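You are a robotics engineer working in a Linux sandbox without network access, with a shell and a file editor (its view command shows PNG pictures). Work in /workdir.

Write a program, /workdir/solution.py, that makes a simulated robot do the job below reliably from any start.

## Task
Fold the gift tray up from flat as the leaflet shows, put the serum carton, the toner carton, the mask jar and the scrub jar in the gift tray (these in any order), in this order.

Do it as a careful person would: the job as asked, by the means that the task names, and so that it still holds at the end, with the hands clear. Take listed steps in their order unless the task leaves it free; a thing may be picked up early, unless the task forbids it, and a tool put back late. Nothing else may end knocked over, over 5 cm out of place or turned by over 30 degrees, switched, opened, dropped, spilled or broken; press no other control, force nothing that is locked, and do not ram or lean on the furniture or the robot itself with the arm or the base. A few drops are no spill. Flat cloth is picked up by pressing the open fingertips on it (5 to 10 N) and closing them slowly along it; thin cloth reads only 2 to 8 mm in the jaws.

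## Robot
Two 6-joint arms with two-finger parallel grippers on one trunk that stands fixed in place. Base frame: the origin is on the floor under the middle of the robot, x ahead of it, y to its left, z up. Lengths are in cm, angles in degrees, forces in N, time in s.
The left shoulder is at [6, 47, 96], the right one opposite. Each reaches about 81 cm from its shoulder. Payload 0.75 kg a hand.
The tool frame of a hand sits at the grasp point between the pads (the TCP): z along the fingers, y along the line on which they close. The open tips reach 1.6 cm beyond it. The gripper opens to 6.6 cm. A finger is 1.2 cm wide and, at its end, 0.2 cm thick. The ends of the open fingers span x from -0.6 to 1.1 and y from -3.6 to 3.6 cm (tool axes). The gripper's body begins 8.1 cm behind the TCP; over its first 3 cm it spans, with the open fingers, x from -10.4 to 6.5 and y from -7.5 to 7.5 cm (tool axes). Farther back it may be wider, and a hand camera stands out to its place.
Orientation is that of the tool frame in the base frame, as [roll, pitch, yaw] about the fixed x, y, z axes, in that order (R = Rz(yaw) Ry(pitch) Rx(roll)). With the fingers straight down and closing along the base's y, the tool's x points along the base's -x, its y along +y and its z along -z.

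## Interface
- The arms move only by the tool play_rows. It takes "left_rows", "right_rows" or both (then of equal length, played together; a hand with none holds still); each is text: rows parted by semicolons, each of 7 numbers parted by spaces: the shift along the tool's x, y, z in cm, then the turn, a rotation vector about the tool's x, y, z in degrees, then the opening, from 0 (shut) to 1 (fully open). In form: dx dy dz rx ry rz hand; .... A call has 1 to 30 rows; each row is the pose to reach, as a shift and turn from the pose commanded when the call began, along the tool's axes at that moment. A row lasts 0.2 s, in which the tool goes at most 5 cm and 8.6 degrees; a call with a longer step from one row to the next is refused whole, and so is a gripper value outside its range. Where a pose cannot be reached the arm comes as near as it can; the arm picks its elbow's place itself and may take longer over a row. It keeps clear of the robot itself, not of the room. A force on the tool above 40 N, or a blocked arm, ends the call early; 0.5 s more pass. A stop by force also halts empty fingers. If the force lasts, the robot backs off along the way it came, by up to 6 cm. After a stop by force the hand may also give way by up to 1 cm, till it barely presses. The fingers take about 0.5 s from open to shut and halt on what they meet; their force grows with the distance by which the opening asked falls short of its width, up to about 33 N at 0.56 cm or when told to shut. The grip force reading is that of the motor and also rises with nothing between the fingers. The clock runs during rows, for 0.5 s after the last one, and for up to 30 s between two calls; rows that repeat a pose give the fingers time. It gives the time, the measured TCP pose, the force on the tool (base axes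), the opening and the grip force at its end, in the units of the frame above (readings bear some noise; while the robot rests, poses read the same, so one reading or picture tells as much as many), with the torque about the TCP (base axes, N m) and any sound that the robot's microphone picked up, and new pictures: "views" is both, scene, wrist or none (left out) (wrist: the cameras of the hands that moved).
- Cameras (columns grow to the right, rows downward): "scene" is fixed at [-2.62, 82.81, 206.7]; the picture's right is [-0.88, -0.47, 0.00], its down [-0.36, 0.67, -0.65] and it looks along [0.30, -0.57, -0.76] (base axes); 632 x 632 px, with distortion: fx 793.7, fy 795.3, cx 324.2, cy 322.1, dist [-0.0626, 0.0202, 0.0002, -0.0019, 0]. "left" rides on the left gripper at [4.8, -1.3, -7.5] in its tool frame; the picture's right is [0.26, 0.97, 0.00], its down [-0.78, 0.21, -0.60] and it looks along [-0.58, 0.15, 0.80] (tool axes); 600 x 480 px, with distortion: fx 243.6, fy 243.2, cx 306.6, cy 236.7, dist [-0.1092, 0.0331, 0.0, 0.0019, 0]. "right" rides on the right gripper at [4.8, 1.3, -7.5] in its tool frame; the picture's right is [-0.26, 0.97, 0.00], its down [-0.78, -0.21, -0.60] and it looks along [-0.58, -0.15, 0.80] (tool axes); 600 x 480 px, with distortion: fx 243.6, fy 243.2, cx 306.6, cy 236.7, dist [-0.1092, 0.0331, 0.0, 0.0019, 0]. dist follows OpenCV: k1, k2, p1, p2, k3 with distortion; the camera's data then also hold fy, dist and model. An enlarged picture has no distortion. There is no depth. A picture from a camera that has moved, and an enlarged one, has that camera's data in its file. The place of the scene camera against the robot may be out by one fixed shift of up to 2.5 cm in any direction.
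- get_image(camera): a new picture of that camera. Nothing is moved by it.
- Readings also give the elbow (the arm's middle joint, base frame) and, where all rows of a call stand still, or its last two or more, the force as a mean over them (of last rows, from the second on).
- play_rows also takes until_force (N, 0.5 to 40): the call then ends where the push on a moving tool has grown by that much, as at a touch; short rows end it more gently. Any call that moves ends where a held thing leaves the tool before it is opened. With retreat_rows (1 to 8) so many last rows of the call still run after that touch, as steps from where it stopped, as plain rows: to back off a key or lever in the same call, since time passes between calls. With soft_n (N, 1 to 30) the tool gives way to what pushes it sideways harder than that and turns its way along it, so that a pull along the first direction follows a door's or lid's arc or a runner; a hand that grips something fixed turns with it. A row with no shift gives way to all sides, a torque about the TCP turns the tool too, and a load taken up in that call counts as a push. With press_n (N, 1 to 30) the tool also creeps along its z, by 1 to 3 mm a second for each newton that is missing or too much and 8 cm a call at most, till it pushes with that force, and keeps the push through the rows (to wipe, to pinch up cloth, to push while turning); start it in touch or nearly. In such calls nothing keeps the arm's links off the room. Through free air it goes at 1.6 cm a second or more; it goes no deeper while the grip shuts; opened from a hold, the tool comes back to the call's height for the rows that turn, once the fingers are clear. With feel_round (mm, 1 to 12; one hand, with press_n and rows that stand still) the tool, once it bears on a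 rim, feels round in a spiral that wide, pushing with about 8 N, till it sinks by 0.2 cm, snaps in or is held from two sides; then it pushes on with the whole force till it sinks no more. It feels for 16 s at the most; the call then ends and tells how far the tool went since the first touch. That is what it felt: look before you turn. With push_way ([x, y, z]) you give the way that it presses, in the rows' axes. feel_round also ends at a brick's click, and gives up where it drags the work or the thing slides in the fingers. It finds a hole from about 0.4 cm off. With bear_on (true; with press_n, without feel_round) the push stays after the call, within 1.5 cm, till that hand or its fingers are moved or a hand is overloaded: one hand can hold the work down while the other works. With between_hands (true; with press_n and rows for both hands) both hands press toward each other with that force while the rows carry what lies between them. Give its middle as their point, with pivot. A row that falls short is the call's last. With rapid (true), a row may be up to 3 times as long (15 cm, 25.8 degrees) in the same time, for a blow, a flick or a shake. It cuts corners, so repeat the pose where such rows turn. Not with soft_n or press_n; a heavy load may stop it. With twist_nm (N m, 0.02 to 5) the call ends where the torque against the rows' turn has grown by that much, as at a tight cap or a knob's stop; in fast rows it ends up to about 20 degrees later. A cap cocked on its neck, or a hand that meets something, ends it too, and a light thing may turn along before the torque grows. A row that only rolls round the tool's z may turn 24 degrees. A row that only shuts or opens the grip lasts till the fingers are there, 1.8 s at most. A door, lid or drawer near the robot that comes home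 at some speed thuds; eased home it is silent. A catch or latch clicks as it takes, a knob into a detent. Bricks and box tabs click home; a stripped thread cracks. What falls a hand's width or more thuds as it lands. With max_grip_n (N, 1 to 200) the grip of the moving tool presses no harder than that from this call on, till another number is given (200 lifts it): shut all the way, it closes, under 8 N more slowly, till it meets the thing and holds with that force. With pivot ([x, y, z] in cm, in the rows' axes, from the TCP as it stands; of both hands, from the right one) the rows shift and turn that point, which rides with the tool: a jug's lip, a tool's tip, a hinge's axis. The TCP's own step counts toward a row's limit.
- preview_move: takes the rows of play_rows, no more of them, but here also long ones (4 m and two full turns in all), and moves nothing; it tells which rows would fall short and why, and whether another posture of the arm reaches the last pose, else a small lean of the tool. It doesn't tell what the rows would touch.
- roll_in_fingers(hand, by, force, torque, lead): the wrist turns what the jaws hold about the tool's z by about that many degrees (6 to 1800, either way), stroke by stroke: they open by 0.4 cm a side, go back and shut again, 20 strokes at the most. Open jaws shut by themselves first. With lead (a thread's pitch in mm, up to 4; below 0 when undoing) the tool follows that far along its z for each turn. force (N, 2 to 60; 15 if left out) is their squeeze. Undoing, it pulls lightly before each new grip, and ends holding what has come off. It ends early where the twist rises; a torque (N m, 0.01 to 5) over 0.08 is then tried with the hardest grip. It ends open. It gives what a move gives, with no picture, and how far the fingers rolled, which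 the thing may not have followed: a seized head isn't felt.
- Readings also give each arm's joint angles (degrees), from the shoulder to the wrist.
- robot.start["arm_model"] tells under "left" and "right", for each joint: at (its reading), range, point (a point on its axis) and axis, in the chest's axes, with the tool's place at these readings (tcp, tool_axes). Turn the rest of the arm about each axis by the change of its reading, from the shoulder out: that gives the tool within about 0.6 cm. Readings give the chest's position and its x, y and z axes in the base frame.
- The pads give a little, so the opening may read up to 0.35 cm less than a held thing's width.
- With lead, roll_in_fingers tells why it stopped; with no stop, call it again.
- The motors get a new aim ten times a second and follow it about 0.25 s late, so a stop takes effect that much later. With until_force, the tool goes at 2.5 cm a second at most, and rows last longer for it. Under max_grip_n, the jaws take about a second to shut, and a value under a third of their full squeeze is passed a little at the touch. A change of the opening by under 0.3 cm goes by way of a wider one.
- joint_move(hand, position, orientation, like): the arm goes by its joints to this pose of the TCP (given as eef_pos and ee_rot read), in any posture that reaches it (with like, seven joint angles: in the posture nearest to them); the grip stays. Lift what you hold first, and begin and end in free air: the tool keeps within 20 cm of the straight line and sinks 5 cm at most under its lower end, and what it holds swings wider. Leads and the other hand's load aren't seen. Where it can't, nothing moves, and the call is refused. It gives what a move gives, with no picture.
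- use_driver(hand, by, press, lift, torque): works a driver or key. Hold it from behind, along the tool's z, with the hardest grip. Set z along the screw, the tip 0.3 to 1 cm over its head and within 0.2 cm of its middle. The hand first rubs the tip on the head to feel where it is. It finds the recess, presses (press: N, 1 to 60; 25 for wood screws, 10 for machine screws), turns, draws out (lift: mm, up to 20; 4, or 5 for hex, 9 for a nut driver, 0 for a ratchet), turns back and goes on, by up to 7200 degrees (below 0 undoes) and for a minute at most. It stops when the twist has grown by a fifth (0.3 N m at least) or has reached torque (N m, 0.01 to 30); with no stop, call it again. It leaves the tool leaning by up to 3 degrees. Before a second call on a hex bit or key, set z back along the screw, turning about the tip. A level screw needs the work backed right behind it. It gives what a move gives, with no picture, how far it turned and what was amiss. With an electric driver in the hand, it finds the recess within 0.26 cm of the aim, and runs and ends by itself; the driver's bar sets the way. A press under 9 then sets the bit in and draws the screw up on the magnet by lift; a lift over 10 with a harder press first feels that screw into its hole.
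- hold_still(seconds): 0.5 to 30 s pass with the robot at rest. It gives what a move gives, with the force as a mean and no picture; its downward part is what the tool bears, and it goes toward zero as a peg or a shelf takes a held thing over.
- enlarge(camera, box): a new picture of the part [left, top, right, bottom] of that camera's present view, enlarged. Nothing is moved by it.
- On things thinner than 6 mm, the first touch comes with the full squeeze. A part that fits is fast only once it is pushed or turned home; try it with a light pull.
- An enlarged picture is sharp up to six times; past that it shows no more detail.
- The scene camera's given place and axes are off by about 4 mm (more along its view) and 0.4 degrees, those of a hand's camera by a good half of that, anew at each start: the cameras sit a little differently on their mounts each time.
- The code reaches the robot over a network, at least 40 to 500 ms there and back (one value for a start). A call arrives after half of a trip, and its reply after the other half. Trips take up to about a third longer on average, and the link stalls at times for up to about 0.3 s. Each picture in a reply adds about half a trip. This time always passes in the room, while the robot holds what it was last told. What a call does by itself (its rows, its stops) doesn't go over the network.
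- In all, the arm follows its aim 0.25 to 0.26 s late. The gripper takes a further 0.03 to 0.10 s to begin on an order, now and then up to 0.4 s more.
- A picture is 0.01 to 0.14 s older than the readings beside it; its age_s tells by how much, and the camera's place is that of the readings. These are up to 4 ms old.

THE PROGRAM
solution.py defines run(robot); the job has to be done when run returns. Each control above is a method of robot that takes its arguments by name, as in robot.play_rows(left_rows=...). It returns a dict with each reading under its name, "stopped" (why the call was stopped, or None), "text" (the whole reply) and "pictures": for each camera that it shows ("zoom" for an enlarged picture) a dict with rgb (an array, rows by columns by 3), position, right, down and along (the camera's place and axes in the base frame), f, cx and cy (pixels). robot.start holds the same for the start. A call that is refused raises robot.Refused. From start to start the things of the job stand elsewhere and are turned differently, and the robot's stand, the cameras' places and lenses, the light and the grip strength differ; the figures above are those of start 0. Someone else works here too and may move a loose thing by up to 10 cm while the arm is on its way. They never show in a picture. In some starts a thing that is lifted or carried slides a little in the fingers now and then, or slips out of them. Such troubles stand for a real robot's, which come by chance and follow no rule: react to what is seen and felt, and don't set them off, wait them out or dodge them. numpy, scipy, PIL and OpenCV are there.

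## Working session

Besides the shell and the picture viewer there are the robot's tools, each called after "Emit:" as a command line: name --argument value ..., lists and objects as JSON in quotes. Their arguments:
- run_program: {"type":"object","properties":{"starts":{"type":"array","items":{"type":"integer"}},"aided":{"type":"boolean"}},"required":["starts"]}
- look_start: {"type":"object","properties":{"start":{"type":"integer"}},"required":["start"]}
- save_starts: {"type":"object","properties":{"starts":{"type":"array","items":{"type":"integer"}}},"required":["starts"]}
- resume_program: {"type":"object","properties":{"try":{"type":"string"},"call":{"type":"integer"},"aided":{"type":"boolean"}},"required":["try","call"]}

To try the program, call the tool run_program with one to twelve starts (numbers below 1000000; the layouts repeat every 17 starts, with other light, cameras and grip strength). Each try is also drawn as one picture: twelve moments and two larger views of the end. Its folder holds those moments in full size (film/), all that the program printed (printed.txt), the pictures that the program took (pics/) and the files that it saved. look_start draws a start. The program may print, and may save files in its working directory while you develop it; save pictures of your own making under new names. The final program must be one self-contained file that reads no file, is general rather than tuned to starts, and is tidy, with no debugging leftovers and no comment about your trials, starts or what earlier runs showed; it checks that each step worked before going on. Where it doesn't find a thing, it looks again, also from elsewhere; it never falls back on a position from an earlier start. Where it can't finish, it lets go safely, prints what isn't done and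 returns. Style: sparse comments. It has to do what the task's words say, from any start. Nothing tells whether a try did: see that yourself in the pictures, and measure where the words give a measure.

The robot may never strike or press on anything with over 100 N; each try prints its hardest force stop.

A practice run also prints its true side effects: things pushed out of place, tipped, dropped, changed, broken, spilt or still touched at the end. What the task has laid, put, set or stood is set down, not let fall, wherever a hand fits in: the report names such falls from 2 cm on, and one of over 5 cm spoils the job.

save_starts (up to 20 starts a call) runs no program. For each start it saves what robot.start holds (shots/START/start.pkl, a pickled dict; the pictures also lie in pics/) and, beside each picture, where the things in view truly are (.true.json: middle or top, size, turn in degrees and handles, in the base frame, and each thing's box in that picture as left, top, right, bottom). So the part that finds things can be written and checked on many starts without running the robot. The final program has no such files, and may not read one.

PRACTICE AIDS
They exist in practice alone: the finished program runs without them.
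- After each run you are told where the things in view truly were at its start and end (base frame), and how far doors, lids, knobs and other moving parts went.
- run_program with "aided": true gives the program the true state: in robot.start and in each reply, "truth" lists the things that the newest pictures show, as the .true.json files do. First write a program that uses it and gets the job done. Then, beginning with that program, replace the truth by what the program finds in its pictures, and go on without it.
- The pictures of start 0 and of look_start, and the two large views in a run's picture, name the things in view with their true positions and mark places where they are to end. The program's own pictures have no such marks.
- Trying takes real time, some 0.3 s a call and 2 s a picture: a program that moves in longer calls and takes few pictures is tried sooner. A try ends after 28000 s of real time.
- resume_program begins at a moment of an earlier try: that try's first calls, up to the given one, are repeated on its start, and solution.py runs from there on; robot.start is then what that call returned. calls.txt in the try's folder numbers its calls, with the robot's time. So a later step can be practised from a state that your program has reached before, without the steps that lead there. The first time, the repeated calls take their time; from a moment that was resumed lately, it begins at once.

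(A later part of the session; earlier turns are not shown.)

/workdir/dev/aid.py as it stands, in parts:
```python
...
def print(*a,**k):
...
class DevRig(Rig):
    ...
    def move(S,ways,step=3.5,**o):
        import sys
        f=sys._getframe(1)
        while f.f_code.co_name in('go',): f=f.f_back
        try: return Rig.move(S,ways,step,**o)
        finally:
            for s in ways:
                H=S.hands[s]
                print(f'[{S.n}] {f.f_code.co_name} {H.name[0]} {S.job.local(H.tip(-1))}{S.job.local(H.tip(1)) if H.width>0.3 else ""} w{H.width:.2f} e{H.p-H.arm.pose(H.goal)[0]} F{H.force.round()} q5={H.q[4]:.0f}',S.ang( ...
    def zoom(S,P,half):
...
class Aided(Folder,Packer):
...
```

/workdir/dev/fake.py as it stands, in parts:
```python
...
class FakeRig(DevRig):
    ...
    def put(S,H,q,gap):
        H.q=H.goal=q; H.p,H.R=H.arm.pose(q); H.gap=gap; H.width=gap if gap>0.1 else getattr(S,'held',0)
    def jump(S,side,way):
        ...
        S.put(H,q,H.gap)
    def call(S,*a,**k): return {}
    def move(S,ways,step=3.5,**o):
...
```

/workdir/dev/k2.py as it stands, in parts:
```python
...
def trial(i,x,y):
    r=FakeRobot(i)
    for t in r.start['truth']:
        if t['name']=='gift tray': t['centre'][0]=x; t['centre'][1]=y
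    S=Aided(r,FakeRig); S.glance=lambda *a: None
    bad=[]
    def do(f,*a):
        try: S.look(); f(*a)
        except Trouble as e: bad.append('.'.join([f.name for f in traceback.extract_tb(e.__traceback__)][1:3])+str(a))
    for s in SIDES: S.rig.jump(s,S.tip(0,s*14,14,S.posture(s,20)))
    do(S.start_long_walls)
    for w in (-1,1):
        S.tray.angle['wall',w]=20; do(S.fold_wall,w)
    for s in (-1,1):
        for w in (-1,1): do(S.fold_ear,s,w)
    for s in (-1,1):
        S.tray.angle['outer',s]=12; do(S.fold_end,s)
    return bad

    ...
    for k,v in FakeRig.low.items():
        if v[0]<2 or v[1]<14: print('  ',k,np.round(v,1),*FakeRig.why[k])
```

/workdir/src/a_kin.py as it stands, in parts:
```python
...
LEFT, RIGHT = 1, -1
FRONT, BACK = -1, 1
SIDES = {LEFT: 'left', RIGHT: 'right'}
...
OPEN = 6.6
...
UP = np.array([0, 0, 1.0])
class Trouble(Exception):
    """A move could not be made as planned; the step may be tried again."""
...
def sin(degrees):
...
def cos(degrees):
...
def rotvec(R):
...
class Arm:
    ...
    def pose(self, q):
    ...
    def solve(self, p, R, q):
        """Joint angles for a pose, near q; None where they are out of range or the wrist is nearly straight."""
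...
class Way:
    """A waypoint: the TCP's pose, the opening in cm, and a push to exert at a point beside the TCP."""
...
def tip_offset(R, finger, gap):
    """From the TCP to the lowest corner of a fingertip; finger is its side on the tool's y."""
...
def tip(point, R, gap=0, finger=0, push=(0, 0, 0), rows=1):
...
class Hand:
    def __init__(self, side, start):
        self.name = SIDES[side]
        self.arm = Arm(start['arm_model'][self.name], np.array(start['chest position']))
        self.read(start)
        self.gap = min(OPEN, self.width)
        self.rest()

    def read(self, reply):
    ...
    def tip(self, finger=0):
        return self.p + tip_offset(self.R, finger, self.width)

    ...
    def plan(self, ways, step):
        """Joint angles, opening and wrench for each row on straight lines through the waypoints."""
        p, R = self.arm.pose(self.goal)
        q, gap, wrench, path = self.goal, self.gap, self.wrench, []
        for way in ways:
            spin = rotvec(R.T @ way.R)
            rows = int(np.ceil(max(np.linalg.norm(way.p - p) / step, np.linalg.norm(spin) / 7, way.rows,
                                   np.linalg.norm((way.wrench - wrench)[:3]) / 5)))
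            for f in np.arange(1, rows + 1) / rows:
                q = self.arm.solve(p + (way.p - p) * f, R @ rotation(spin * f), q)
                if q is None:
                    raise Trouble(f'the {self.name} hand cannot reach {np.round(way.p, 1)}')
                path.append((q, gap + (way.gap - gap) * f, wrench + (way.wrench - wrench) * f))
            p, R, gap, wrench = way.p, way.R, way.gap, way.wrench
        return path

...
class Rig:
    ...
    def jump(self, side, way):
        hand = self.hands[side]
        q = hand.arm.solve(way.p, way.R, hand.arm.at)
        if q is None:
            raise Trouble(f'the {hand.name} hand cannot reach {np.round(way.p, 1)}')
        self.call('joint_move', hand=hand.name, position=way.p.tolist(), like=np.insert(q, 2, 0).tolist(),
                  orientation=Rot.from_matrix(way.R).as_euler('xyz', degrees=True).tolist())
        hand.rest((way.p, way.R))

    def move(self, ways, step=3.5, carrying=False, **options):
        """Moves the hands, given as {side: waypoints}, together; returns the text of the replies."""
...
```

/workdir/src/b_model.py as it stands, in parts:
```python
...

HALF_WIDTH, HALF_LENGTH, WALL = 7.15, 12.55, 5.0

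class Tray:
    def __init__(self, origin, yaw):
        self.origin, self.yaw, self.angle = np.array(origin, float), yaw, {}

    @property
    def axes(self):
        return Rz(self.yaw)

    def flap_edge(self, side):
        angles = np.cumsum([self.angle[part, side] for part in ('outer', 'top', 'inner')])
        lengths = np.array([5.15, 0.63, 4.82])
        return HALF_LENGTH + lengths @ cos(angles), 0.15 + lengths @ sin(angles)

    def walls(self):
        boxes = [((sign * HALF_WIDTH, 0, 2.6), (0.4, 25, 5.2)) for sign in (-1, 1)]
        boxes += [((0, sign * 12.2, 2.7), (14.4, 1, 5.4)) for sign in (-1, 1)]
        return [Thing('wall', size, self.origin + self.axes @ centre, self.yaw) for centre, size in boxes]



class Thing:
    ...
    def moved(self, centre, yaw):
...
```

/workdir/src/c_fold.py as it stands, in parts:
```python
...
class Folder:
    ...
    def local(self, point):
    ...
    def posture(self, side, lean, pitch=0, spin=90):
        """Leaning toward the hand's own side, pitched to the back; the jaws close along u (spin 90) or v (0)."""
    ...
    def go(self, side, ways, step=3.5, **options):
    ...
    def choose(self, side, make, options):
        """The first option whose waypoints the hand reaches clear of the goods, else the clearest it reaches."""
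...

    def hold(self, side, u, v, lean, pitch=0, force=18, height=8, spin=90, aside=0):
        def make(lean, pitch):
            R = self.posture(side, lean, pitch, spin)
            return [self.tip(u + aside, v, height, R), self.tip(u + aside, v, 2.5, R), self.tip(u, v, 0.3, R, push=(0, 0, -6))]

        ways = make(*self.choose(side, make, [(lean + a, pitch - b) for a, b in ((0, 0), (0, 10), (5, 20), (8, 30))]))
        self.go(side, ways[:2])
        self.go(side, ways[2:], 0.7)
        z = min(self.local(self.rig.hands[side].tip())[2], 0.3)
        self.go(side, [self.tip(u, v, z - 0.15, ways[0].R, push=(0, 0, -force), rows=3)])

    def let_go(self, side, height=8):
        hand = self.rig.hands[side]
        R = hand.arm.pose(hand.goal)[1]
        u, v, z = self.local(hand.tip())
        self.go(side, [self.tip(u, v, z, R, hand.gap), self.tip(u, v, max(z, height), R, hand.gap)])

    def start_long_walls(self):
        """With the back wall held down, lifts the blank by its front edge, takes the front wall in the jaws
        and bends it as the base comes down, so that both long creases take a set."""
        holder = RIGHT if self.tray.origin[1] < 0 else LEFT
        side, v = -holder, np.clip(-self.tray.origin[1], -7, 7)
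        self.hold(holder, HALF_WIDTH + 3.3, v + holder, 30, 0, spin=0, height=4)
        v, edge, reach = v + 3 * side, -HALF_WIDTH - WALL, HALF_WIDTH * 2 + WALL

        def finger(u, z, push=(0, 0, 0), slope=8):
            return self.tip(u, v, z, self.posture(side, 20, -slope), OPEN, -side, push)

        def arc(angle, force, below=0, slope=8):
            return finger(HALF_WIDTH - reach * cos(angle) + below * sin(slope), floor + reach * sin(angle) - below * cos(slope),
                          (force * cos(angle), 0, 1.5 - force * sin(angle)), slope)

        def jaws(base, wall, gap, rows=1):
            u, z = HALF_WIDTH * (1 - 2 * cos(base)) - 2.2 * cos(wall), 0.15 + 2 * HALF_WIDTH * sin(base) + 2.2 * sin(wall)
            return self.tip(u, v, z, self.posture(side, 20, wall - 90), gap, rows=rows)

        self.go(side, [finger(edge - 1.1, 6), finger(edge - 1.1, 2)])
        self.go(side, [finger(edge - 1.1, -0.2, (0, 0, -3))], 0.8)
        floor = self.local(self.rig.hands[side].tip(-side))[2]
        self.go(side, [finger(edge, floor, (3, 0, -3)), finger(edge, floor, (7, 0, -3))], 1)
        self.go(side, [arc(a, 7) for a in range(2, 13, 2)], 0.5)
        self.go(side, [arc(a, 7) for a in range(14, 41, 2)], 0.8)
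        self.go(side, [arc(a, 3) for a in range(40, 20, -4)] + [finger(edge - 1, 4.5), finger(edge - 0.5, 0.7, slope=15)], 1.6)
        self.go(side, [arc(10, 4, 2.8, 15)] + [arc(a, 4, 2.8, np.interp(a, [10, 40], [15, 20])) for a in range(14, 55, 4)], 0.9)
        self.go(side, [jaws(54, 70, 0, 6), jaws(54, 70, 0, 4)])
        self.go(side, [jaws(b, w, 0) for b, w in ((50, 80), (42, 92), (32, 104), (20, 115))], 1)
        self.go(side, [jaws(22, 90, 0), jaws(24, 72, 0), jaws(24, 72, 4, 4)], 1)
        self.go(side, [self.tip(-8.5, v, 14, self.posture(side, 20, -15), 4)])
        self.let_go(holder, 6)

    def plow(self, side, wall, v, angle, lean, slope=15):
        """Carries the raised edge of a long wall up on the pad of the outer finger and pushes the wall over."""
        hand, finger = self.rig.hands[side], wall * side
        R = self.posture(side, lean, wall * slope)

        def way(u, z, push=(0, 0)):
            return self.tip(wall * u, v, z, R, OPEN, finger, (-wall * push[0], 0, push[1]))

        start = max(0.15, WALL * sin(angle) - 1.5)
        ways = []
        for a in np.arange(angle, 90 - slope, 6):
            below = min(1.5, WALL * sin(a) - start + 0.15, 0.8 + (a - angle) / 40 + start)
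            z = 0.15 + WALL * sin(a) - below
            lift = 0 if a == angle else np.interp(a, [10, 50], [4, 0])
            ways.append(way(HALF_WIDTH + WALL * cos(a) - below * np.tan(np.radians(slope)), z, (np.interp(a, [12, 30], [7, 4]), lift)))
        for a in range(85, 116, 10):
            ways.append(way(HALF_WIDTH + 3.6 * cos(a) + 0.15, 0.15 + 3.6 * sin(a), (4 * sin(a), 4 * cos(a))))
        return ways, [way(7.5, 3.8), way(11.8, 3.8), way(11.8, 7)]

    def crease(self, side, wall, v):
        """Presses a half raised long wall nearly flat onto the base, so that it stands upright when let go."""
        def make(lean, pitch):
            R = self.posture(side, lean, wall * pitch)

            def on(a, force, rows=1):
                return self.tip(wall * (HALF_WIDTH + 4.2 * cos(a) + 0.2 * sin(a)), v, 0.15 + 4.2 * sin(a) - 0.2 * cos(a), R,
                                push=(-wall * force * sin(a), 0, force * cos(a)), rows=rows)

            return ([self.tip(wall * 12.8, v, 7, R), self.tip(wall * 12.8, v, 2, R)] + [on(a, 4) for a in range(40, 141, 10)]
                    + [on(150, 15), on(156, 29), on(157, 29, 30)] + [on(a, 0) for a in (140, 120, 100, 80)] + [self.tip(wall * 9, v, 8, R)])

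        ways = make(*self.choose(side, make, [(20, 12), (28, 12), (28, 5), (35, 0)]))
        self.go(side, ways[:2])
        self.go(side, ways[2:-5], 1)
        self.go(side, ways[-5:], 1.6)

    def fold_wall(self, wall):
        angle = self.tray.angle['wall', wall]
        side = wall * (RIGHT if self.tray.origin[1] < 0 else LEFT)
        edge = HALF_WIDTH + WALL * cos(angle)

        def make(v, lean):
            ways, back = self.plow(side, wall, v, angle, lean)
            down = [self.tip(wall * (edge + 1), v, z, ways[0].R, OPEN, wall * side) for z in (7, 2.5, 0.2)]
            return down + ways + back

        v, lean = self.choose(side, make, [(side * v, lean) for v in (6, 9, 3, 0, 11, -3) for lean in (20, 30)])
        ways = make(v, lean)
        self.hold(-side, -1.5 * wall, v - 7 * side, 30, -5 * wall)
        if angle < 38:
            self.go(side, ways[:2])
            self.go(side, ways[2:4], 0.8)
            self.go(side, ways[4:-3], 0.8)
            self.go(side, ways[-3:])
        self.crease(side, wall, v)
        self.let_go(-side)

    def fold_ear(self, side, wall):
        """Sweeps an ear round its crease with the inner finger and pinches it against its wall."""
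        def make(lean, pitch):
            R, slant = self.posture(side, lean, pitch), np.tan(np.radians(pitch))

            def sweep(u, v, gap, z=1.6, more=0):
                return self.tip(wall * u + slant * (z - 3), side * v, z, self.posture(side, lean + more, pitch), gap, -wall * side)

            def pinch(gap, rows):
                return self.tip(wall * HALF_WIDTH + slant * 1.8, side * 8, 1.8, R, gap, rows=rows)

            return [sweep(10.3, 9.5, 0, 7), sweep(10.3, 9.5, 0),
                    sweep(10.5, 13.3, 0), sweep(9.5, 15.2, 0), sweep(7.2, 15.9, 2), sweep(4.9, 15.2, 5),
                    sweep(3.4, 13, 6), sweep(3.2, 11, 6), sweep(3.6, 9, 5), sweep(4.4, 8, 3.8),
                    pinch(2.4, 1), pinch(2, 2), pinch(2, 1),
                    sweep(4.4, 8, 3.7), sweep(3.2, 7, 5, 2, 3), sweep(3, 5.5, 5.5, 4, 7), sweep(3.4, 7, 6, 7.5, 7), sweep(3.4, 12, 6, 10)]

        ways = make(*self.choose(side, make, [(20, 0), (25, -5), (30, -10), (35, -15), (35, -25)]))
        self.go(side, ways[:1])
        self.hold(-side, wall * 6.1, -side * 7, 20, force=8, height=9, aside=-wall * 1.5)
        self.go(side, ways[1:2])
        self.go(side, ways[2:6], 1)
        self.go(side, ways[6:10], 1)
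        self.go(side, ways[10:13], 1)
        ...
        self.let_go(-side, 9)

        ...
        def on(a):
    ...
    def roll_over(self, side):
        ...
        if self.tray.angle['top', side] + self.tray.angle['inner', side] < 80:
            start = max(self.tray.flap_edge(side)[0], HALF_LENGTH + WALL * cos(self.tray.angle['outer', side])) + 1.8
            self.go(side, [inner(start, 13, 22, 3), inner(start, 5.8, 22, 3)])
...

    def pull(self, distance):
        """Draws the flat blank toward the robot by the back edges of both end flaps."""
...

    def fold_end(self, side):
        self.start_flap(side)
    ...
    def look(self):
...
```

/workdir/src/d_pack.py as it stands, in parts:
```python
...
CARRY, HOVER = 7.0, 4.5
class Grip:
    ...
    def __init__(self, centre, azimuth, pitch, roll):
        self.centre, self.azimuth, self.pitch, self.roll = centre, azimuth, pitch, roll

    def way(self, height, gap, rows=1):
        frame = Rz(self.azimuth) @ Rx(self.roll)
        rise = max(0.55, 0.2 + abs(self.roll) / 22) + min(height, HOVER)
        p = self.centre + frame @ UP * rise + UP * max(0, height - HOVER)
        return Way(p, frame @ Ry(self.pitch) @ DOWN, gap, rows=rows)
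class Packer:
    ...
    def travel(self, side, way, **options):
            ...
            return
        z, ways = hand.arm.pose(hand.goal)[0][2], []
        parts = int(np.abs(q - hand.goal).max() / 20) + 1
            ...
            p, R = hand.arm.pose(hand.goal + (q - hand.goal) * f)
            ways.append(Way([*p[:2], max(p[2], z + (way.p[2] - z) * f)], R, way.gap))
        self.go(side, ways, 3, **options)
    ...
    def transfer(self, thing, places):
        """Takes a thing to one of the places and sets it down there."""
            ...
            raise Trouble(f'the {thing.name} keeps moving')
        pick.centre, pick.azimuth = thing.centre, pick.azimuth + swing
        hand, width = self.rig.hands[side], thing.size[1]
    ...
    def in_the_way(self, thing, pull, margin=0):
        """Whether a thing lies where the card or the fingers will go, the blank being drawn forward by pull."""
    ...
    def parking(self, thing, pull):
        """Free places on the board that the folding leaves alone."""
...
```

```bash
cd /workdir; python3 - <<'E'
s=open('src/a_kin.py').read()
s=s.replace("""        self.read(start)
        self.gap""","""        self.offset = np.zeros(3)  # how far the readings lie from where the fingers are
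        self.read(start)
        self.gap""")
s=s.replace("return self.p + tip_offset(self.R, finger, self.width)","return self.p - self.offset + tip_offset(self.R, finger, self.width)")
s=s.replace("""            spin = rotvec(R.T @ way.R)
            rows = int(np.ceil(max(np.linalg.norm(way.p - p) / step""","""            end, spin = way.p + self.offset, rotvec(R.T @ way.R)
            rows = int(np.ceil(max(np.linalg.norm(end - p) / step""")
s=s.replace("q = self.arm.solve(p + (way.p - p) * f,","q = self.arm.solve(p + (end - p) * f,")
s=s.replace("p, R, gap, wrench = way.p, way.R, way.gap, way.wrench","p, R, gap, wrench = end, way.R, way.gap, way.wrench")
open('src/a_kin.py','w').write(s)

s=open('src/d_pack.py').read()
s=s.replace("""        q = hand.arm.solve(way.p, way.R, hand.arm.at)
        if q is None:""","""        q = hand.arm.solve(way.p + hand.offset, way.R, hand.arm.at)
        if q is None:""")
s=s.replace("z, ways = hand.arm.pose(hand.goal)[0][2], []","z, ways = hand.arm.pose(hand.goal)[0][2] - hand.offset[2], []")
s=s.replace("""            ways.append(Way([*p[:2], max(p[2], z""","""            p = p - hand.offset
            ways.append(Way([*p[:2], max(p[2], z""")
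s=s.replace("""        self.centre, self.azimuth, self.pitch, self.roll = centre, azimuth, pitch, roll
""","""        self.centre, self.azimuth, self.pitch, self.roll = centre, azimuth, pitch, roll
        self.rise = max(0.55, 0.2 + abs(roll) / 22)
""")
s=s.replace("""        rise = max(0.55, 0.2 + abs(self.roll) / 22) + min(height, HOVER)
        p = self.centre + frame @ UP * rise +""","""        p = self.centre + frame @ UP * (self.rise + min(height, HOVER)) +""")
s=s.replace("pick.centre, pick.azimuth = thing.centre, pick.azimuth + swing","pick.centre, pick.azimuth, put.rise = thing.centre, pick.azimuth + swing, pick.rise")
open('src/d_pack.py','w').write(s)

s=open('src/c_fold.py').read()
old=s[s.index("    def hold(self"):s.index("    def let_go")]
new='''    def touch(self, side, make, level, finger=0):
        """Lowers a fingertip along make(z, push) until it bears on something; returns the height found."""
        hand = self.rig.hands[side]
        for depth in np.arange(0.2, 2.3, 0.5):
            self.go(side, [make(level - depth, (0, 0, -3))], 0.7)
            if hand.force[2] > 7:
                break
        return self.local(hand.tip(finger))[2]

    def hold(self, side, u, v, lean, pitch=0, force=18, height=8, spin=90, aside=0):
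        """Presses the card onto the board with shut fingers, which also tells how high they truly are."""
        def make(lean, pitch):
            R = self.posture(side, lean, pitch, spin)
            return [self.tip(u + aside, v, height, R), self.tip(u + aside, v, 2.5, R), self.tip(u, v, CARD, R)]

        ways = make(*self.choose(side, make, [(lean + a, pitch - b) for a, b in ((0, 0), (0, 10), (5, 20), (8, 30))]))
        hand, R = self.rig.hands[side], ways[0].R
        self.go(side, ways[:2])
        found = self.touch(side, lambda z, push: self.tip(u, v, z, R, push=push), CARD)
        hand.offset[2] = np.clip(hand.offset[2] + found - CARD, -1.2, 1.2)
        self.go(side, [self.tip(u, v, CARD - 0.1, R, push=(0, 0, -force), rows=2)])
        return R

'''
s=s.replace(old,new)
old=s[s.index("    def start_long_walls"):s.index("    def plow")]
new='''    def start_long_walls(self):
        """With the back wall held down, lifts the blank by its front edge, takes the front wall in the jaws
        and bends it as the base comes down, so that both long creases take a set."""
        holder = RIGHT if self.tray.origin[1] < 0 else LEFT
        side, v = -holder, np.clip(-self.tray.origin[1], -7, 7)
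        self.hold(holder, HALF_WIDTH + 3.3, v + holder, 30, 0, spin=0, height=4)
        hand, v, edge, reach = self.rig.hands[side], v + 3 * side, -HALF_WIDTH - WALL, HALF_WIDTH * 2 + WALL

        def finger(u, z, push=(0, 0, 0), slope=8):
            return self.tip(u, v, z, self.posture(side, 20, -slope), OPEN, -side, push)

        def arc(angle, force, below=0, slope=8):
            return finger(edge + reach * (1 - cos(angle)) + below * sin(slope), floor + reach * sin(angle) - below * cos(slope),
                          (force * cos(angle), 0, 1.5 - force * sin(angle)), slope)

        def jaws(base, wall, gap, rows=1):
            u, z = HALF_WIDTH * (1 - 2 * cos(base)) - 2.2 * cos(wall), 0.15 + 2 * HALF_WIDTH * sin(base) + 2.2 * sin(wall)
            return self.tip(u, v, z, self.posture(side, 20, wall - 90), gap, rows=rows)

        for force in 8, 11, 6, 13:
            self.go(side, [finger(edge - 1.3, 9), finger(edge - 1.3, 2)])
            floor = self.touch(side, lambda z, push: finger(edge - 1.3, z, push), 0, -side)
            self.go(side, [finger(edge - 1, floor, (0, 0, -1)), finger(edge + 0.3, floor, (4, 0, -1)),
                           finger(edge + 0.3, floor, (force, 0, -1)), finger(edge + 0.3, floor, (force, 0, -1))], 0.7)
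            edge = np.clip(self.local(hand.tip(-side))[0], edge - 0.5, edge + 1)
            self.go(side, [arc(a, force) for a in (0, 1.5, 4, 7, 11, 15, 19, 23, 27, 31, 35, 38)], 1.4)
            self.go(side, [arc(a, 3) for a in range(38, 20, -4)] + [finger(edge - 1.2, 4.5), finger(edge - 1, floor + 0.25, slope=15)], 1.6)
            self.go(side, [arc(9, 4, 2.8, 15)] + [arc(a, 4, 2.8, np.interp(a, [10, 40], [15, 20])) for a in range(14, 55, 4)], 0.9)
            self.go(side, [jaws(54, 70, 0, 6), jaws(54, 70, 0, 4)])
            if hand.width > 0.12:
                break
        else:
            raise Trouble('the front edge of the blank does not come up')
        self.go(side, [jaws(b, w, 0) for b, w in ((50, 80), (42, 92), (32, 104), (20, 115))], 1)
        self.go(side, [jaws(22, 90, 0), jaws(24, 72, 0), jaws(24, 72, 4, 4)], 1)
        self.go(side, [self.tip(-8.5, v, 14, self.posture(side, 20, -15), 4)])
        self.let_go(holder, 6)

'''
s=s.replace(old,new)
s=s.replace("[on(150, 15), on(156, 29), on(157, 29, 30)]","[on(150, 12), on(157, 22), on(157, 22, 20)]")
s=s.replace("v - 7 * side, 30, -5 * wall)","v - 8 * side, 30, -5 * wall)")
old=s[s.index("    def pull(self"):s.index("    def fold_end")]
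new='''    def drag(self, x, y):
        """Slides the card to this place, square to the robot, under two fingertips."""
        u = np.clip(42 - self.tray.origin[0], -5.5, 0)
        spots = {side: (u, side * 9) for side in SIDES}
        postures = {side: self.tray.axes.T @ self.hold(side, *spots[side], 25, force=8, spin=0) for side in SIDES}
        start, goal, ways = self.tray, np.array([x, y, self.tray.origin[2]]), {side: [] for side in SIDES}
        for f in np.linspace(0, 1, 6):
            self.tray = start.moved(start.origin + (goal - start.origin) * f, start.yaw * (1 - f))
            for side in SIDES:
                ways[side].append(self.tip(*spots[side], CARD - 0.1, self.tray.axes @ postures[side], push=(0, 0, -10)))
        self.rig.move(ways, 1)
        for side in SIDES:
            self.let_go(side, 9)

'''
s=s.replace(old,new)
s=s.replace("start = max(self.tray.flap_edge(side)[0], HALF_LENGTH + WALL * cos(self.tray.angle['outer', side])) + 1.8","start = max(self.tray.flap_edge(side)[0], HALF_LENGTH + WALL * cos(self.tray.angle['outer', side]), 16.2) + 1.8")
open('src/c_fold.py','w').write(s)
s=open('src/b_model.py').read()
s=s.replace("HALF_WIDTH, HALF_LENGTH, WALL = 7.15, 12.55, 5.0","HALF_WIDTH, HALF_LENGTH, WALL, CARD = 7.15, 12.55, 5.0, 0.3")
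s=s.replace("""    @property
    def axes""","""    def moved(self, origin, yaw):
        other = Tray(origin, yaw)
        other.angle = dict(self.angle)
        return other

    @property
    def axes""")
open('src/b_model.py','w').write(s)
s=open('dev/aid.py').read()
s=s.replace("F{H.force.round()}","o{H.offset[2]:.1f} F{H.force.round()}")
open('dev/aid.py','w').write(s)
E
cat > dev/e34.py <<'E'
import traceback
def run(robot):
    try: main(robot)
    except Exception: print(traceback.format_exc()); builtins.print(traceback.format_exc()[-200:])
def main(robot):
    S=Aided(robot)
    for s in SIDES: S.rig.jump(s,S.tip(0,s*17,20,S.posture(s,10)))
    S.look()
    x=S.tray.origin[0]; pull=x-40 if x>42.5 else 0
    for g in S.goods:
        if g.centre is not None and S.in_the_way(g,pull,-1):
            S.transfer(g,S.parking(g,pull))
    S.look()
    if pull:
        S.drag(40,S.tray.origin[1]); S.look()
    S.start_long_walls()
    for w in (FRONT,BACK):
        S.look(); S.fold_wall(w)
    S.look()
    S.drag(S.tray.origin[0]+1,S.tray.origin[1]*0.3); S.look()
E
RES=7 ./mk2 dev/e34.py; sed -i 's/    def call(S,\*a,\*\*k): return {}/    def call(S,*a,**k): return {}/' dev/fake.py; sed -i 's/H.q=H.goal=q; H.p/H.force=np.array([0,0,9.]); H.q=H.goal=q; H.p/' dev/fake.py; sed -i 's/getattr(S,.held.,0)/getattr(S,"held",0.2)/' dev/fake.py; sed -i 's/    do(S.start_long_walls)/    do(S.drag,x,y); do(S.start_long_walls)/' dev/k2.py; sed -i 's/v\[0\]<2 or/v[0]<3 or/' dev/k2.py; ./kk "[(40.7,-3),(40,7)]"
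```

```text
40.7 -3 [] [ 1.8 12.6 17.9]
   fold_wall.crease:459 [ 2.4 20.7 18.7] 18 38 [-7.6  2.7 -8.1] [-10.6   2.7  -8.1] [-3.4  6.   2. ] [ 1.5 -2.   0.2]
   do.fold_ear:505 [ 1.8 27.4 26.1] 10 11 [-10.6  -2.7  -8.1] [-10.6   2.7  -9.8] [6.3 8.  1.6] [ 6.1 -7.   0.2]
   do.fold_ear:506 [ 1.9 29.7 26. ] 0 4 [-10.6  -1.3  -8.1] [-10.6   2.7  -9.8] [-7.2  8.   1.8] [-6.1 -7.   0.2]
   do.fold_ear:507 [ 1.8 30.3 26.8] 0 14 [-10.6  -2.7  -8.1] [-10.6   2.7  -9.8] [6.2 8.  1.6] [ 6.1 -7.   0.2]
   fold_end.square_wall:543 [ 5.9 12.6 20.2] 2 7 [  3.   -7.5 -11. ] [-10.6   2.7  -8.1] [-0.   5.   0.2] [ 0.  -8.   6.5]
   fold_end.square_wall:544 [ 6.  13.  20.8] 4 5 [ -3.   -7.5 -11. ] [-10.6   2.7  -8.1] [-0.   5.   0.2] [ 7.4 -8.   4. ]
   fold_end.square_wall:545 [ 7.  13.3 20.2] 0 4 [ -3.   -7.5 -11. ] [-10.6   2.7  -8.1] [-0.   5.   0.2] [ 8.7 -8.   4. ]
40 7 [] [ 1.6 13.2 17.2]
   fold_wall.crease:459 [ 2.4 25.5 18. ] 18 38 [-10.6  -2.7  -8.1] [-7.6 -2.7 -8.1] [1.5 2.  0.2] [-3.4 -6.   2. ]
   do.fold_ear:505 [ 1.6 25.7 25.4] 10 11 [-10.6   2.7  -8.1] [-10.6  -2.7  -8.1] [-6.3  8.   1.6] [-6.1 -7.   0.2]
   do.fold_ear:506 [ 1.8 26.8 25.3] 0 4 [-10.6   2.7  -8.1] [-10.6  -1.3  -8.1] [-7.2  8.   1.8] [-6.1 -7.   0.2]
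   do.fold_ear:507 [ 1.6 27.6 26.1] 0 14 [-10.6   2.7  -8.1] [-10.6  -2.7  -8.1] [-6.3  8.   1.6] [-6.1 -7.   0.2]
   fold_end.square_wall:543 [ 6.2 13.2 19.5] 2 7 [-10.6   2.7  -8.1] [ -3.    7.5 -11. ] [-0.   8.   6.5] [-0.  -5.   0.2]
   fold_end.square_wall:544 [ 6.  13.9 20.1] 4 5 [-10.6  -2.7  -8.1] [ -3.    7.5 -11. ] [7.4 8.  4. ] [-0.  -5.   0.2]
```

```bash
cd /workdir; sed -i 's/\[(20, 12), (28, 12), (28, 5), (35, 0)\]/[(27, 12), (22, 12), (28, 5), (35, 0)]/; s/self.hold(-side, wall \* 6.1, -side \* 7, 20/self.hold(-side, wall * 6.1, -side * 7.7, 20/' src/c_fold.py; ./kk "[(40.7,-3),(40,7),(39,-11)]" | cut -c1-60; RES=7 ./mk2 dev/e34.py
```

```text
40.7 -3 [] [ 2.4 12.6 17.9]
   fold_wall.crease:459 [ 2.4 17.7 18.7] 18 38 [-7.6  2.7 -8
   do.fold_ear:505 [ 2.4 27.4 26.1] 10 11 [-10.6   2.7  -8.1
   do.fold_ear:506 [ 2.5 29.7 26. ] 0 4 [-10.6   1.4  -8.1] 
   do.fold_ear:507 [ 2.4 30.3 26.8] 0 14 [-10.6   2.7  -8.1]
   fold_end.square_wall:543 [ 5.9 12.6 20.2] 2 7 [  3.   -7.
   fold_end.square_wall:544 [ 6.  13.  20.8] 4 5 [ -3.   -7.
   fold_end.square_wall:545 [ 7.  13.3 20.2] 0 4 [ -3.   -7.
40 7 [] [ 2.2 13.2 17.2]
   fold_wall.crease:459 [ 2.5 14.7 18. ] 18 38 [-9.1 -2.7 -8
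   do.fold_ear:505 [ 2.2 25.7 25.4] 10 11 [-10.6   2.7  -8.1
   do.fold_ear:506 [ 2.3 26.8 25.3] 0 4 [-10.6   2.7  -8.1] 
   do.fold_ear:507 [ 2.2 27.6 26.1] 0 14 [-10.6   2.7  -8.1]
   fold_end.square_wall:543 [ 6.2 13.2 19.5] 2 7 [-10.6   2.
   fold_end.square_wall:544 [ 6.  13.9 20.1] 4 5 [-10.6  -2.
39 -11 [] [ 2.4 13.2 16.2]
   fold_wall.crease:459 [ 2.5 19.4 17. ] 18 38 [-10.6   2.7 
   do.fold_ear:505 [ 2.4 25.6 24.4] 10 11 [-10.6   2.7  -8.1
   do.fold_ear:506 [ 2.5 25.5 24.3] 0 4 [-10.6   1.4  -8.1] 
   do.fold_ear:507 [ 2.4 26.1 25.1] 0 14 [-10.6   2.7  -8.1]
   fold_end.square_wall:543 [ 6.4 13.2 18.5] 2 7 [ -3.   -7.
   fold_end.square_wall:544 [ 6.  13.8 19.1] 4 5 [ -3.   -7.
```

Emit:
run_program --starts '[0,4,13,6]' --aided true

```text
start 0: the program ran to its end; ended at 135 s after 58 calls; force stops 0; side effects: gift tray back is still touched; picture: runs/060_start0/film.png
truly, at the start (base frame, cm): gift tray middle [51.9, 1.5, 74.9], turned -90.0 degrees; serum carton middle [58.6, 28.6, 76.5], turned 174.0 degrees; gift tray inside top [52.3, 1.5, 75.1], turned -90.0 degrees; toner carton middle [66.9, -30.9, 76.5], turned 141.0 degrees; mask jar middle [57.6, 35.8, 76.8], turned 168.0 degrees; scrub jar middle [41.6, -23.2, 76.8], turned 66.0 degrees; gift tray right front ear middle [42.4, -13.9, 74.9], turned to 0.0 degrees (shut 90.0, open 0.0); gift tray front wall middle [42.2, 1.5, 74.9], turned to 0.0 degrees (shut 90.0, open 0.0); gift tray right outer wall middle [52.0, -13.6, 74.9], turned to 0.0 degrees (shut 90.0, open 0.0); gift tray right wall top middle [52.0, -16.5, 74.9], turned to 0.0 degrees (shut 90.0, open 0.0); gift tray right inner wall middle [52.0, -19.4, 74.9], turned to 0.0 degrees (shut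 90.0, open 0.0); blue work board middle [53.9, 1.5, 74.4], turned -90.0 degrees; gift tray right back ear middle [61.5, -13.9, 74.9], turned to 0.0 degrees (shut 90.0, open 0.0); gift tray left front ear middle [42.3, 16.9, 74.9], turned to 0.0 degrees (shut 90.0, open 0.0); gift tray back wall middle [61.6, 1.6, 74.9], turned to 0.0 degrees (shut 90.0, open 0.0); gift tray left outer wall middle [51.8, 16.7, 74.9], turned to 0.0 degrees (shut 90.0, open 0.0)
truly, at the end (base frame, cm): gift tray middle [48.9, 1.4, 74.9], turned -88.0 degrees; serum carton middle [58.6, 28.7, 76.5], turned 174.0 degrees; gift tray inside top [49.3, 1.4, 75.1], turned -88.0 degrees; toner carton middle [66.9, -30.9, 76.5], turned 141.0 degrees; mask jar middle [57.6, 35.9, 76.8], turned 168.0 degrees; gift tray back wall middle [58.6, 1.7, 74.9], turned to -0.0 degrees (shut 90.0, open 0.0); gift tray front wall middle [39.2, 1.1, 75.0], turned to 0.0 degrees (shut 90.0, open 0.0); blue work board middle [53.9, 1.6, 74.4], turned -90.0 degrees; gift tray right front ear middle [39.8, -14.3, 75.0], turned to 0.3 degrees (shut 90.0, open 0.0); gift tray left back ear middle [58.0, 17.2, 75.0], turned to 0.3 degrees (shut 90.0, open 0.0); gift tray right outer wall middle [49.4, -13.7, 75.0], turned to 0.3 degrees (shut 90.0, open 0.0); gift tray right back ear middle [59.0, -13.7, 75.0], turned to 0.4 degrees (shut 90.0, open 0.0); gift tray right wall top middle [49.5, -16.6, 75.0], turned to -0.0 degrees (shut 90.0, open 0.0); gift tray left outer wall middle [48.5, 16.6, 75.0], turned to 0.1 degrees (shut 90.0, open 0.0); gift tray right inner wall middle [49.6, -19.4, 75.0], turned to -0.0 degrees (shut 90.0, open 0.0); gift tray left wall top middle [48.4, 19.5, 75.0], turned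 to 0.0 degrees (shut 90.0, open 0.0)
truly, parts that move: gift tray right front ear turns from 90 (shut) to 0 (open) degrees: 0 at the start, 0 to 0.4 on the way, 0.3 at the end; gift tray front wall turns from 90 (shut) to 0 (open) degrees: 0 at the start, -0.2 to 0 on the way, 0 at the end; gift tray right outer wall turns from 90 (shut) to 0 (open) degrees: 0 at the start, 0 to 0.3 on the way, 0.3 at the end; gift tray right wall top turns from 90 (shut) to 0 (open) degrees: 0 at the start, 0 to 0 on the way, -0 at the end; gift tray right inner wall turns from 90 (shut) to 0 (open) degrees: 0 at the start, 0 to 0 on the way, -0 at the end; gift tray right back ear turns from 90 (shut) to 0 (open) degrees: 0 at the start, 0 to 0.4 on the way, 0.4 at the end; gift tray left front ear turns from 90 (shut) to 0 (open) degrees: 0 at the start, 0 to 0.4 on the way, 0.4 at the end; gift tray back wall turns from 90 (shut) to 0 (open) degrees: 0 at the start, -0.1 to 0 on the way, -0 at the end
^^^^^^^^^^^^^^^^^
  File "solution.py", line 257, in move
    raise Trouble(stopped)
<run_path>.Trouble: stopped in row 9 (right hand): the arm was blocked; the commanded pose is now the measured one

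start 4: the program ran to its end; ended at 115 s after 46 calls; force stops 0; side effects: gift tray back is still touched; picture: runs/060_start4/film.png
truly, at the start (base frame, cm): gift tray middle [39.2, 6.1, 74.9], turned -88.0 degrees; serum carton middle [29.0, 41.6, 76.5], turned 84.0 degrees; gift tray inside top [39.6, 6.1, 75.1], turned -88.0 degrees; toner carton middle [32.0, -27.8, 76.5], turned -112.0 degrees; mask jar middle [55.9, 26.7, 76.8], turned 121.0 degrees; scrub jar middle [57.7, -3.8, 76.8], turned -161.0 degrees; gift tray left inner wall middle [38.7, 27.0, 74.9], turned to 0.0 degrees (shut 90.0, open 0.0); gift tray left wall top middle [38.8, 24.2, 74.9], turned to 0.0 degrees (shut 90.0, open 0.0); gift tray left outer wall middle [38.8, 21.3, 74.9], turned to 0.0 degrees (shut 90.0, open 0.0); gift tray left back ear middle [48.4, 21.8, 74.9], turned to 0.0 degrees (shut 90.0, open 0.0); gift tray left front ear middle [29.2, 21.3, 74.9], turned to 0.0 degrees (shut 90.0, open 0.0); gift tray right front ear middle [30.1, -9.5, 74.9], turned to 0.0 degrees (shut 90.0, open 0.0); gift tray right outer wall middle [39.6, -9.0, 74.9], turned to 0.0 degrees (shut 90.0, open 0.0); gift tray front wall middle [29.5, 5.9, 74.9], turned to 0.0 degrees (shut 90.0, open 0.0); gift tray right wall top middle [39.7, -11.9, 74.9], turned to 0.0 degrees (shut 90.0, open 0.0); blue work board middle [41.2, 6.2, 74.4], turned -88.0 degrees
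truly, at the end (base frame, cm): gift tray middle [41.4, 6.6, 75.0], turned -80.0 degrees; serum carton middle [29.0, 41.6, 76.5], turned 84.0 degrees; gift tray inside top [41.7, 6.7, 75.1], turned -80.0 degrees; toner carton middle [32.0, -27.7, 76.5], turned -112.0 degrees; mask jar middle [55.9, 26.7, 76.8], turned 121.0 degrees; scrub jar middle [53.2, -17.2, 76.8], turned -155.0 degrees; gift tray back wall middle [50.9, 8.2, 74.9], turned to 0.0 degrees (shut 90.0, open 0.0); blue work board middle [41.2, 6.2, 74.4], turned -88.0 degrees; gift tray right back ear middle [53.4, -7.0, 75.0], turned to 0.5 degrees (shut 90.0, open 0.0); gift tray right outer wall middle [43.9, -8.3, 75.0], turned to 0.1 degrees (shut 90.0, open 0.0); gift tray right wall top middle [44.4, -11.2, 75.0], turned to 0.0 degrees (shut 90.0, open 0.0); gift tray right front ear middle [34.5, -10.2, 75.0], turned to 0.1 degrees (shut 90.0, open 0.0); gift tray front wall middle [31.8, 5.0, 75.0], turned to -0.2 degrees (shut 90.0, open 0.0); gift tray right inner wall middle [44.8, -14.0, 75.0], turned to 0.0 degrees (shut 90.0, open 0.0); gift tray left back ear middle [48.2, 23.4, 75.0], turned to 0.2 degrees (shut 90.0, open 0.0); gift tray left outer wall middle [38.8, 21.5, 75.0], turned to 0.3 degrees (shut 90.0, open 0.0)
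truly, parts that move: gift tray left inner wall turns from 90 (shut) to 0 (open) degrees: 0 at the start, 0 to 0 on the way, 0 at the end; gift tray left wall top turns from 90 (shut) to 0 (open) degrees: 0 at the start, 0 to 0 on the way, 0 at the end; gift tray left outer wall turns from 90 (shut) to 0 (open) degrees: 0 at the start, 0 to 0.4 on the way, 0.3 at the end; gift tray left back ear turns from 90 (shut) to 0 (open) degrees: 0 at the start, 0 to 0.2 on the way, 0.2 at the end; gift tray left front ear turns from 90 (shut) to 0 (open) degrees: 0 at the start, 0 to 0 on the way, 0 at the end; gift tray right front ear turns from 90 (shut) to 0 (open) degrees: 0 at the start, 0 to 0.1 on the way, 0.1 at the end; gift tray right outer wall turns from 90 (shut) to 0 (open) degrees: 0 at the start, 0 to 0.1 on the way, 0.1 at the end; gift tray front wall turns from 90 (shut) to 0 (open) degrees: 0 at the start, -0.2 to 0 on the way, -0.2 at the end
~~~~~~~~~~~~~~^^
  File "solution.py", line 420, in start_long_walls
    raise Trouble('the front edge of the blank does not come up')
<run_path>.Trouble: the front edge of the blank does not come up

start 13: the program ran to its end; ended at 33 s after 14 calls; force stops 0; side effects: none; picture: runs/060_start13/film.png
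truly, at the start (base frame, cm): gift tray middle [39.0, -5.0, 74.9], turned -89.0 degrees; serum carton middle [43.3, 32.0, 76.4], turned -35.0 degrees; gift tray inside top [39.4, -5.0, 75.1], turned -89.0 degrees; toner carton middle [57.4, -1.2, 76.5], turned 132.0 degrees; mask jar middle [30.1, 36.4, 76.0], turned -174.0 degrees; scrub jar middle [31.5, -32.0, 76.8], turned -93.0 degrees; gift tray left front ear middle [29.2, 10.3, 74.9], turned to 0.0 degrees (shut 90.0, open 0.0); gift tray front wall middle [29.3, -5.1, 74.9], turned to 0.0 degrees (shut 90.0, open 0.0); gift tray right front ear middle [29.7, -20.6, 74.9], turned to 0.0 degrees (shut 90.0, open 0.0); gift tray left outer wall middle [38.8, 10.1, 74.9], turned to 0.0 degrees (shut 90.0, open 0.0); gift tray left wall top middle [38.8, 13.0, 74.9], turned to 0.0 degrees (shut 90.0, open 0.0); gift tray left inner wall middle [38.8, 15.9, 74.9], turned to 0.0 degrees (shut 90.0, open 0.0); gift tray right outer wall middle [39.2, -20.2, 74.9], turned to 0.0 degrees (shut 90.0, open 0.0); blue work board middle [41.0, -5.0, 74.4], turned -89.0 degrees; gift tray right wall top middle [39.3, -23.1, 74.9], turned to 0.0 degrees (shut 90.0, open 0.0); gift tray right inner wall middle [39.3, -25.9, 74.9], turned to 0.0 degrees (shut 90.0, open 0.0)
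truly, at the end (base frame, cm): gift tray middle [39.0, -5.0, 74.9], turned -89.0 degrees; serum carton middle [43.3, 32.0, 76.4], turned -35.0 degrees; gift tray inside top [39.4, -5.0, 75.1], turned -89.0 degrees; toner carton middle [52.8, -31.6, 76.5], turned 91.0 degrees; mask jar middle [30.1, 36.4, 76.0], turned -174.0 degrees; scrub jar middle [31.5, -32.0, 76.8], turned -93.0 degrees; gift tray right back ear middle [48.8, -20.3, 74.9], turned to 0.0 degrees (shut 90.0, open 0.0); gift tray right inner wall middle [39.3, -25.9, 74.9], turned to 0.0 degrees (shut 90.0, open 0.0); gift tray right wall top middle [39.3, -23.1, 74.9], turned to 0.0 degrees (shut 90.0, open 0.0); gift tray right outer wall middle [39.2, -20.2, 74.9], turned to -0.0 degrees (shut 90.0, open 0.0); leaflet middle [74.7, -23.8, 87.3], turned -91.0 degrees; teal face cloth middle [53.7, -54.5, 75.8]; gift tray right front ear middle [29.7, -20.6, 74.9], turned to 0.0 degrees (shut 90.0, open 0.0); gift tray back wall middle [48.8, -4.9, 74.9], turned to -0.0 degrees (shut 90.0, open 0.0); gift tray left inner wall middle [38.8, 15.9, 74.9], turned to 0.0 degrees (shut 90.0, open 0.0); pink face cloth middle [33.7, -54.6, 76.0]
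truly, parts that move: gift tray left front ear turns from 90 (shut) to 0 (open) degrees: 0 at the start, 0 to 0 on the way, 0 at the end; gift tray front wall turns from 90 (shut) to 0 (open) degrees: 0 at the start, 0 to 0 on the way, -0 at the end; gift tray right front ear turns from 90 (shut) to 0 (open) degrees: 0 at the start, 0 to 0 on the way, 0 at the end; gift tray left outer wall turns from 90 (shut) to 0 (open) degrees: 0 at the start, 0 to 0 on the way, 0 at the end; gift tray left wall top turns from 90 (shut) to 0 (open) degrees: 0 at the start, 0 to 0 on the way, 0 at the end; gift tray left inner wall turns from 90 (shut) to 0 (open) degrees: 0 at the start, 0 to 0 on the way, 0 at the end; gift tray right outer wall turns from 90 (shut) to 0 (open) degrees: 0 at the start, 0 to 0 on the way, -0 at the end; gift tray right wall top turns from 90 (shut) to 0 (open) degrees: 0 at the start, 0 to 0 on the way, 0 at the end
~~^^^^^^^^^^^^
  File "solution.py", line 186, in plan
    raise Trouble(f'the {self.name} hand cannot reach {np.round(way.p, 1)}')
<run_path>.Trouble: the right hand cannot reach [ 39.3 -22.   96.5]

start 6: the program ran to its end; ended at 185 s after 82 calls; force stops 0; side effects: none; picture: runs/060_start6/film.png
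truly, at the start (base frame, cm): gift tray middle [46.1, -2.9, 74.9], turned -88.0 degrees; serum carton middle [55.9, 25.2, 76.5], turned -95.0 degrees; gift tray inside top [46.5, -2.8, 75.1], turned -88.0 degrees; toner carton middle [63.0, -16.7, 76.5], turned -97.0 degrees; mask jar middle [43.8, 24.1, 76.8], turned -99.0 degrees; scrub jar middle [50.7, -37.8, 76.8], turned 113.0 degrees; gift tray right front ear middle [37.0, -18.6, 74.9], turned to 0.0 degrees (shut 90.0, open 0.0); gift tray front wall middle [36.4, -3.2, 74.9], turned to 0.0 degrees (shut 90.0, open 0.0); gift tray right outer wall middle [46.6, -18.0, 74.9], turned to 0.0 degrees (shut 90.0, open 0.0); gift tray right wall top middle [46.7, -20.9, 74.9], turned to 0.0 degrees (shut 90.0, open 0.0); gift tray left front ear middle [36.0, 12.2, 74.9], turned to 0.0 degrees (shut 90.0, open 0.0); gift tray right inner wall middle [46.8, -23.7, 74.9], turned to 0.0 degrees (shut 90.0, open 0.0); blue work board middle [48.1, -2.8, 74.4], turned -88.0 degrees; gift tray left outer wall middle [45.6, 12.3, 74.9], turned to 0.0 degrees (shut 90.0, open 0.0); gift tray left wall top middle [45.5, 15.2, 74.9], turned to 0.0 degrees (shut 90.0, open 0.0); gift tray left inner wall middle [45.4, 18.0, 74.9], turned to 0.0 degrees (shut 90.0, open 0.0)
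truly, at the end (base frame, cm): gift tray middle [45.1, -3.2, 74.9], turned -92.0 degrees; serum carton middle [52.5, 28.8, 76.5], turned -88.0 degrees; gift tray inside top [45.5, -3.2, 75.1], turned -92.0 degrees; toner carton middle [63.1, -16.7, 76.5], turned -97.0 degrees; mask jar middle [43.4, 30.2, 76.8], turned -97.0 degrees; scrub jar middle [50.7, -37.8, 76.8], turned 113.0 degrees; gift tray right back ear middle [53.5, -18.4, 77.4], turned to -33.4 degrees (shut 90.0, open 0.0); gift tray right outer wall middle [44.5, -18.3, 75.0], turned to 0.1 degrees (shut 90.0, open 0.0); gift tray left front ear middle [36.7, 12.0, 77.4], turned to -36.9 degrees (shut 90.0, open 0.0); gift tray left wall top middle [45.9, 14.9, 75.0], turned to -0.0 degrees (shut 90.0, open 0.0); gift tray left inner wall middle [46.0, 17.7, 75.0], turned to -0.0 degrees (shut 90.0, open 0.0); gift tray left back ear middle [54.8, 11.3, 77.4], turned to -36.7 degrees (shut 90.0, open 0.0); gift tray right front ear middle [35.5, -17.5, 77.4], turned to -38.5 degrees (shut 90.0, open 0.0); gift tray right wall top middle [44.4, -21.2, 75.0], turned to -0.0 degrees (shut 90.0, open 0.0); gift tray left outer wall middle [45.7, 12.0, 75.0], turned to 0.1 degrees (shut 90.0, open 0.0); gift tray right inner wall middle [44.3, -24.0, 75.0], turned to -0.0 degrees (shut 90.0, open 0.0)
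truly, parts that move: gift tray right front ear turns from 90 (shut) to 0 (open) degrees: 0 at the start, -72.4 to 1.1 on the way, -38.5 at the end; gift tray front wall turns from 90 (shut) to 0 (open) degrees: 0 at the start, 0 to 158.9 on the way, 90.5 at the end; gift tray right outer wall turns from 90 (shut) to 0 (open) degrees: 0 at the start, 0 to 2.3 on the way, 0.1 at the end; gift tray right wall top turns from 90 (shut) to 0 (open) degrees: 0 at the start, 0 to 0 on the way, -0 at the end; gift tray left front ear turns from 90 (shut) to 0 (open) degrees: 0 at the start, -68.8 to 0.5 on the way, -36.9 at the end; gift tray right inner wall turns from 90 (shut) to 0 (open) degrees: 0 at the start, 0 to 0 on the way, -0 at the end; gift tray left outer wall turns from 90 (shut) to 0 (open) degrees: 0 at the start, 0 to 2.5 on the way, 0.1 at the end; gift tray left wall top turns from 90 (shut) to 0 (open) degrees: 0 at the start, 0 to 0 on the way, -0 at the end
```

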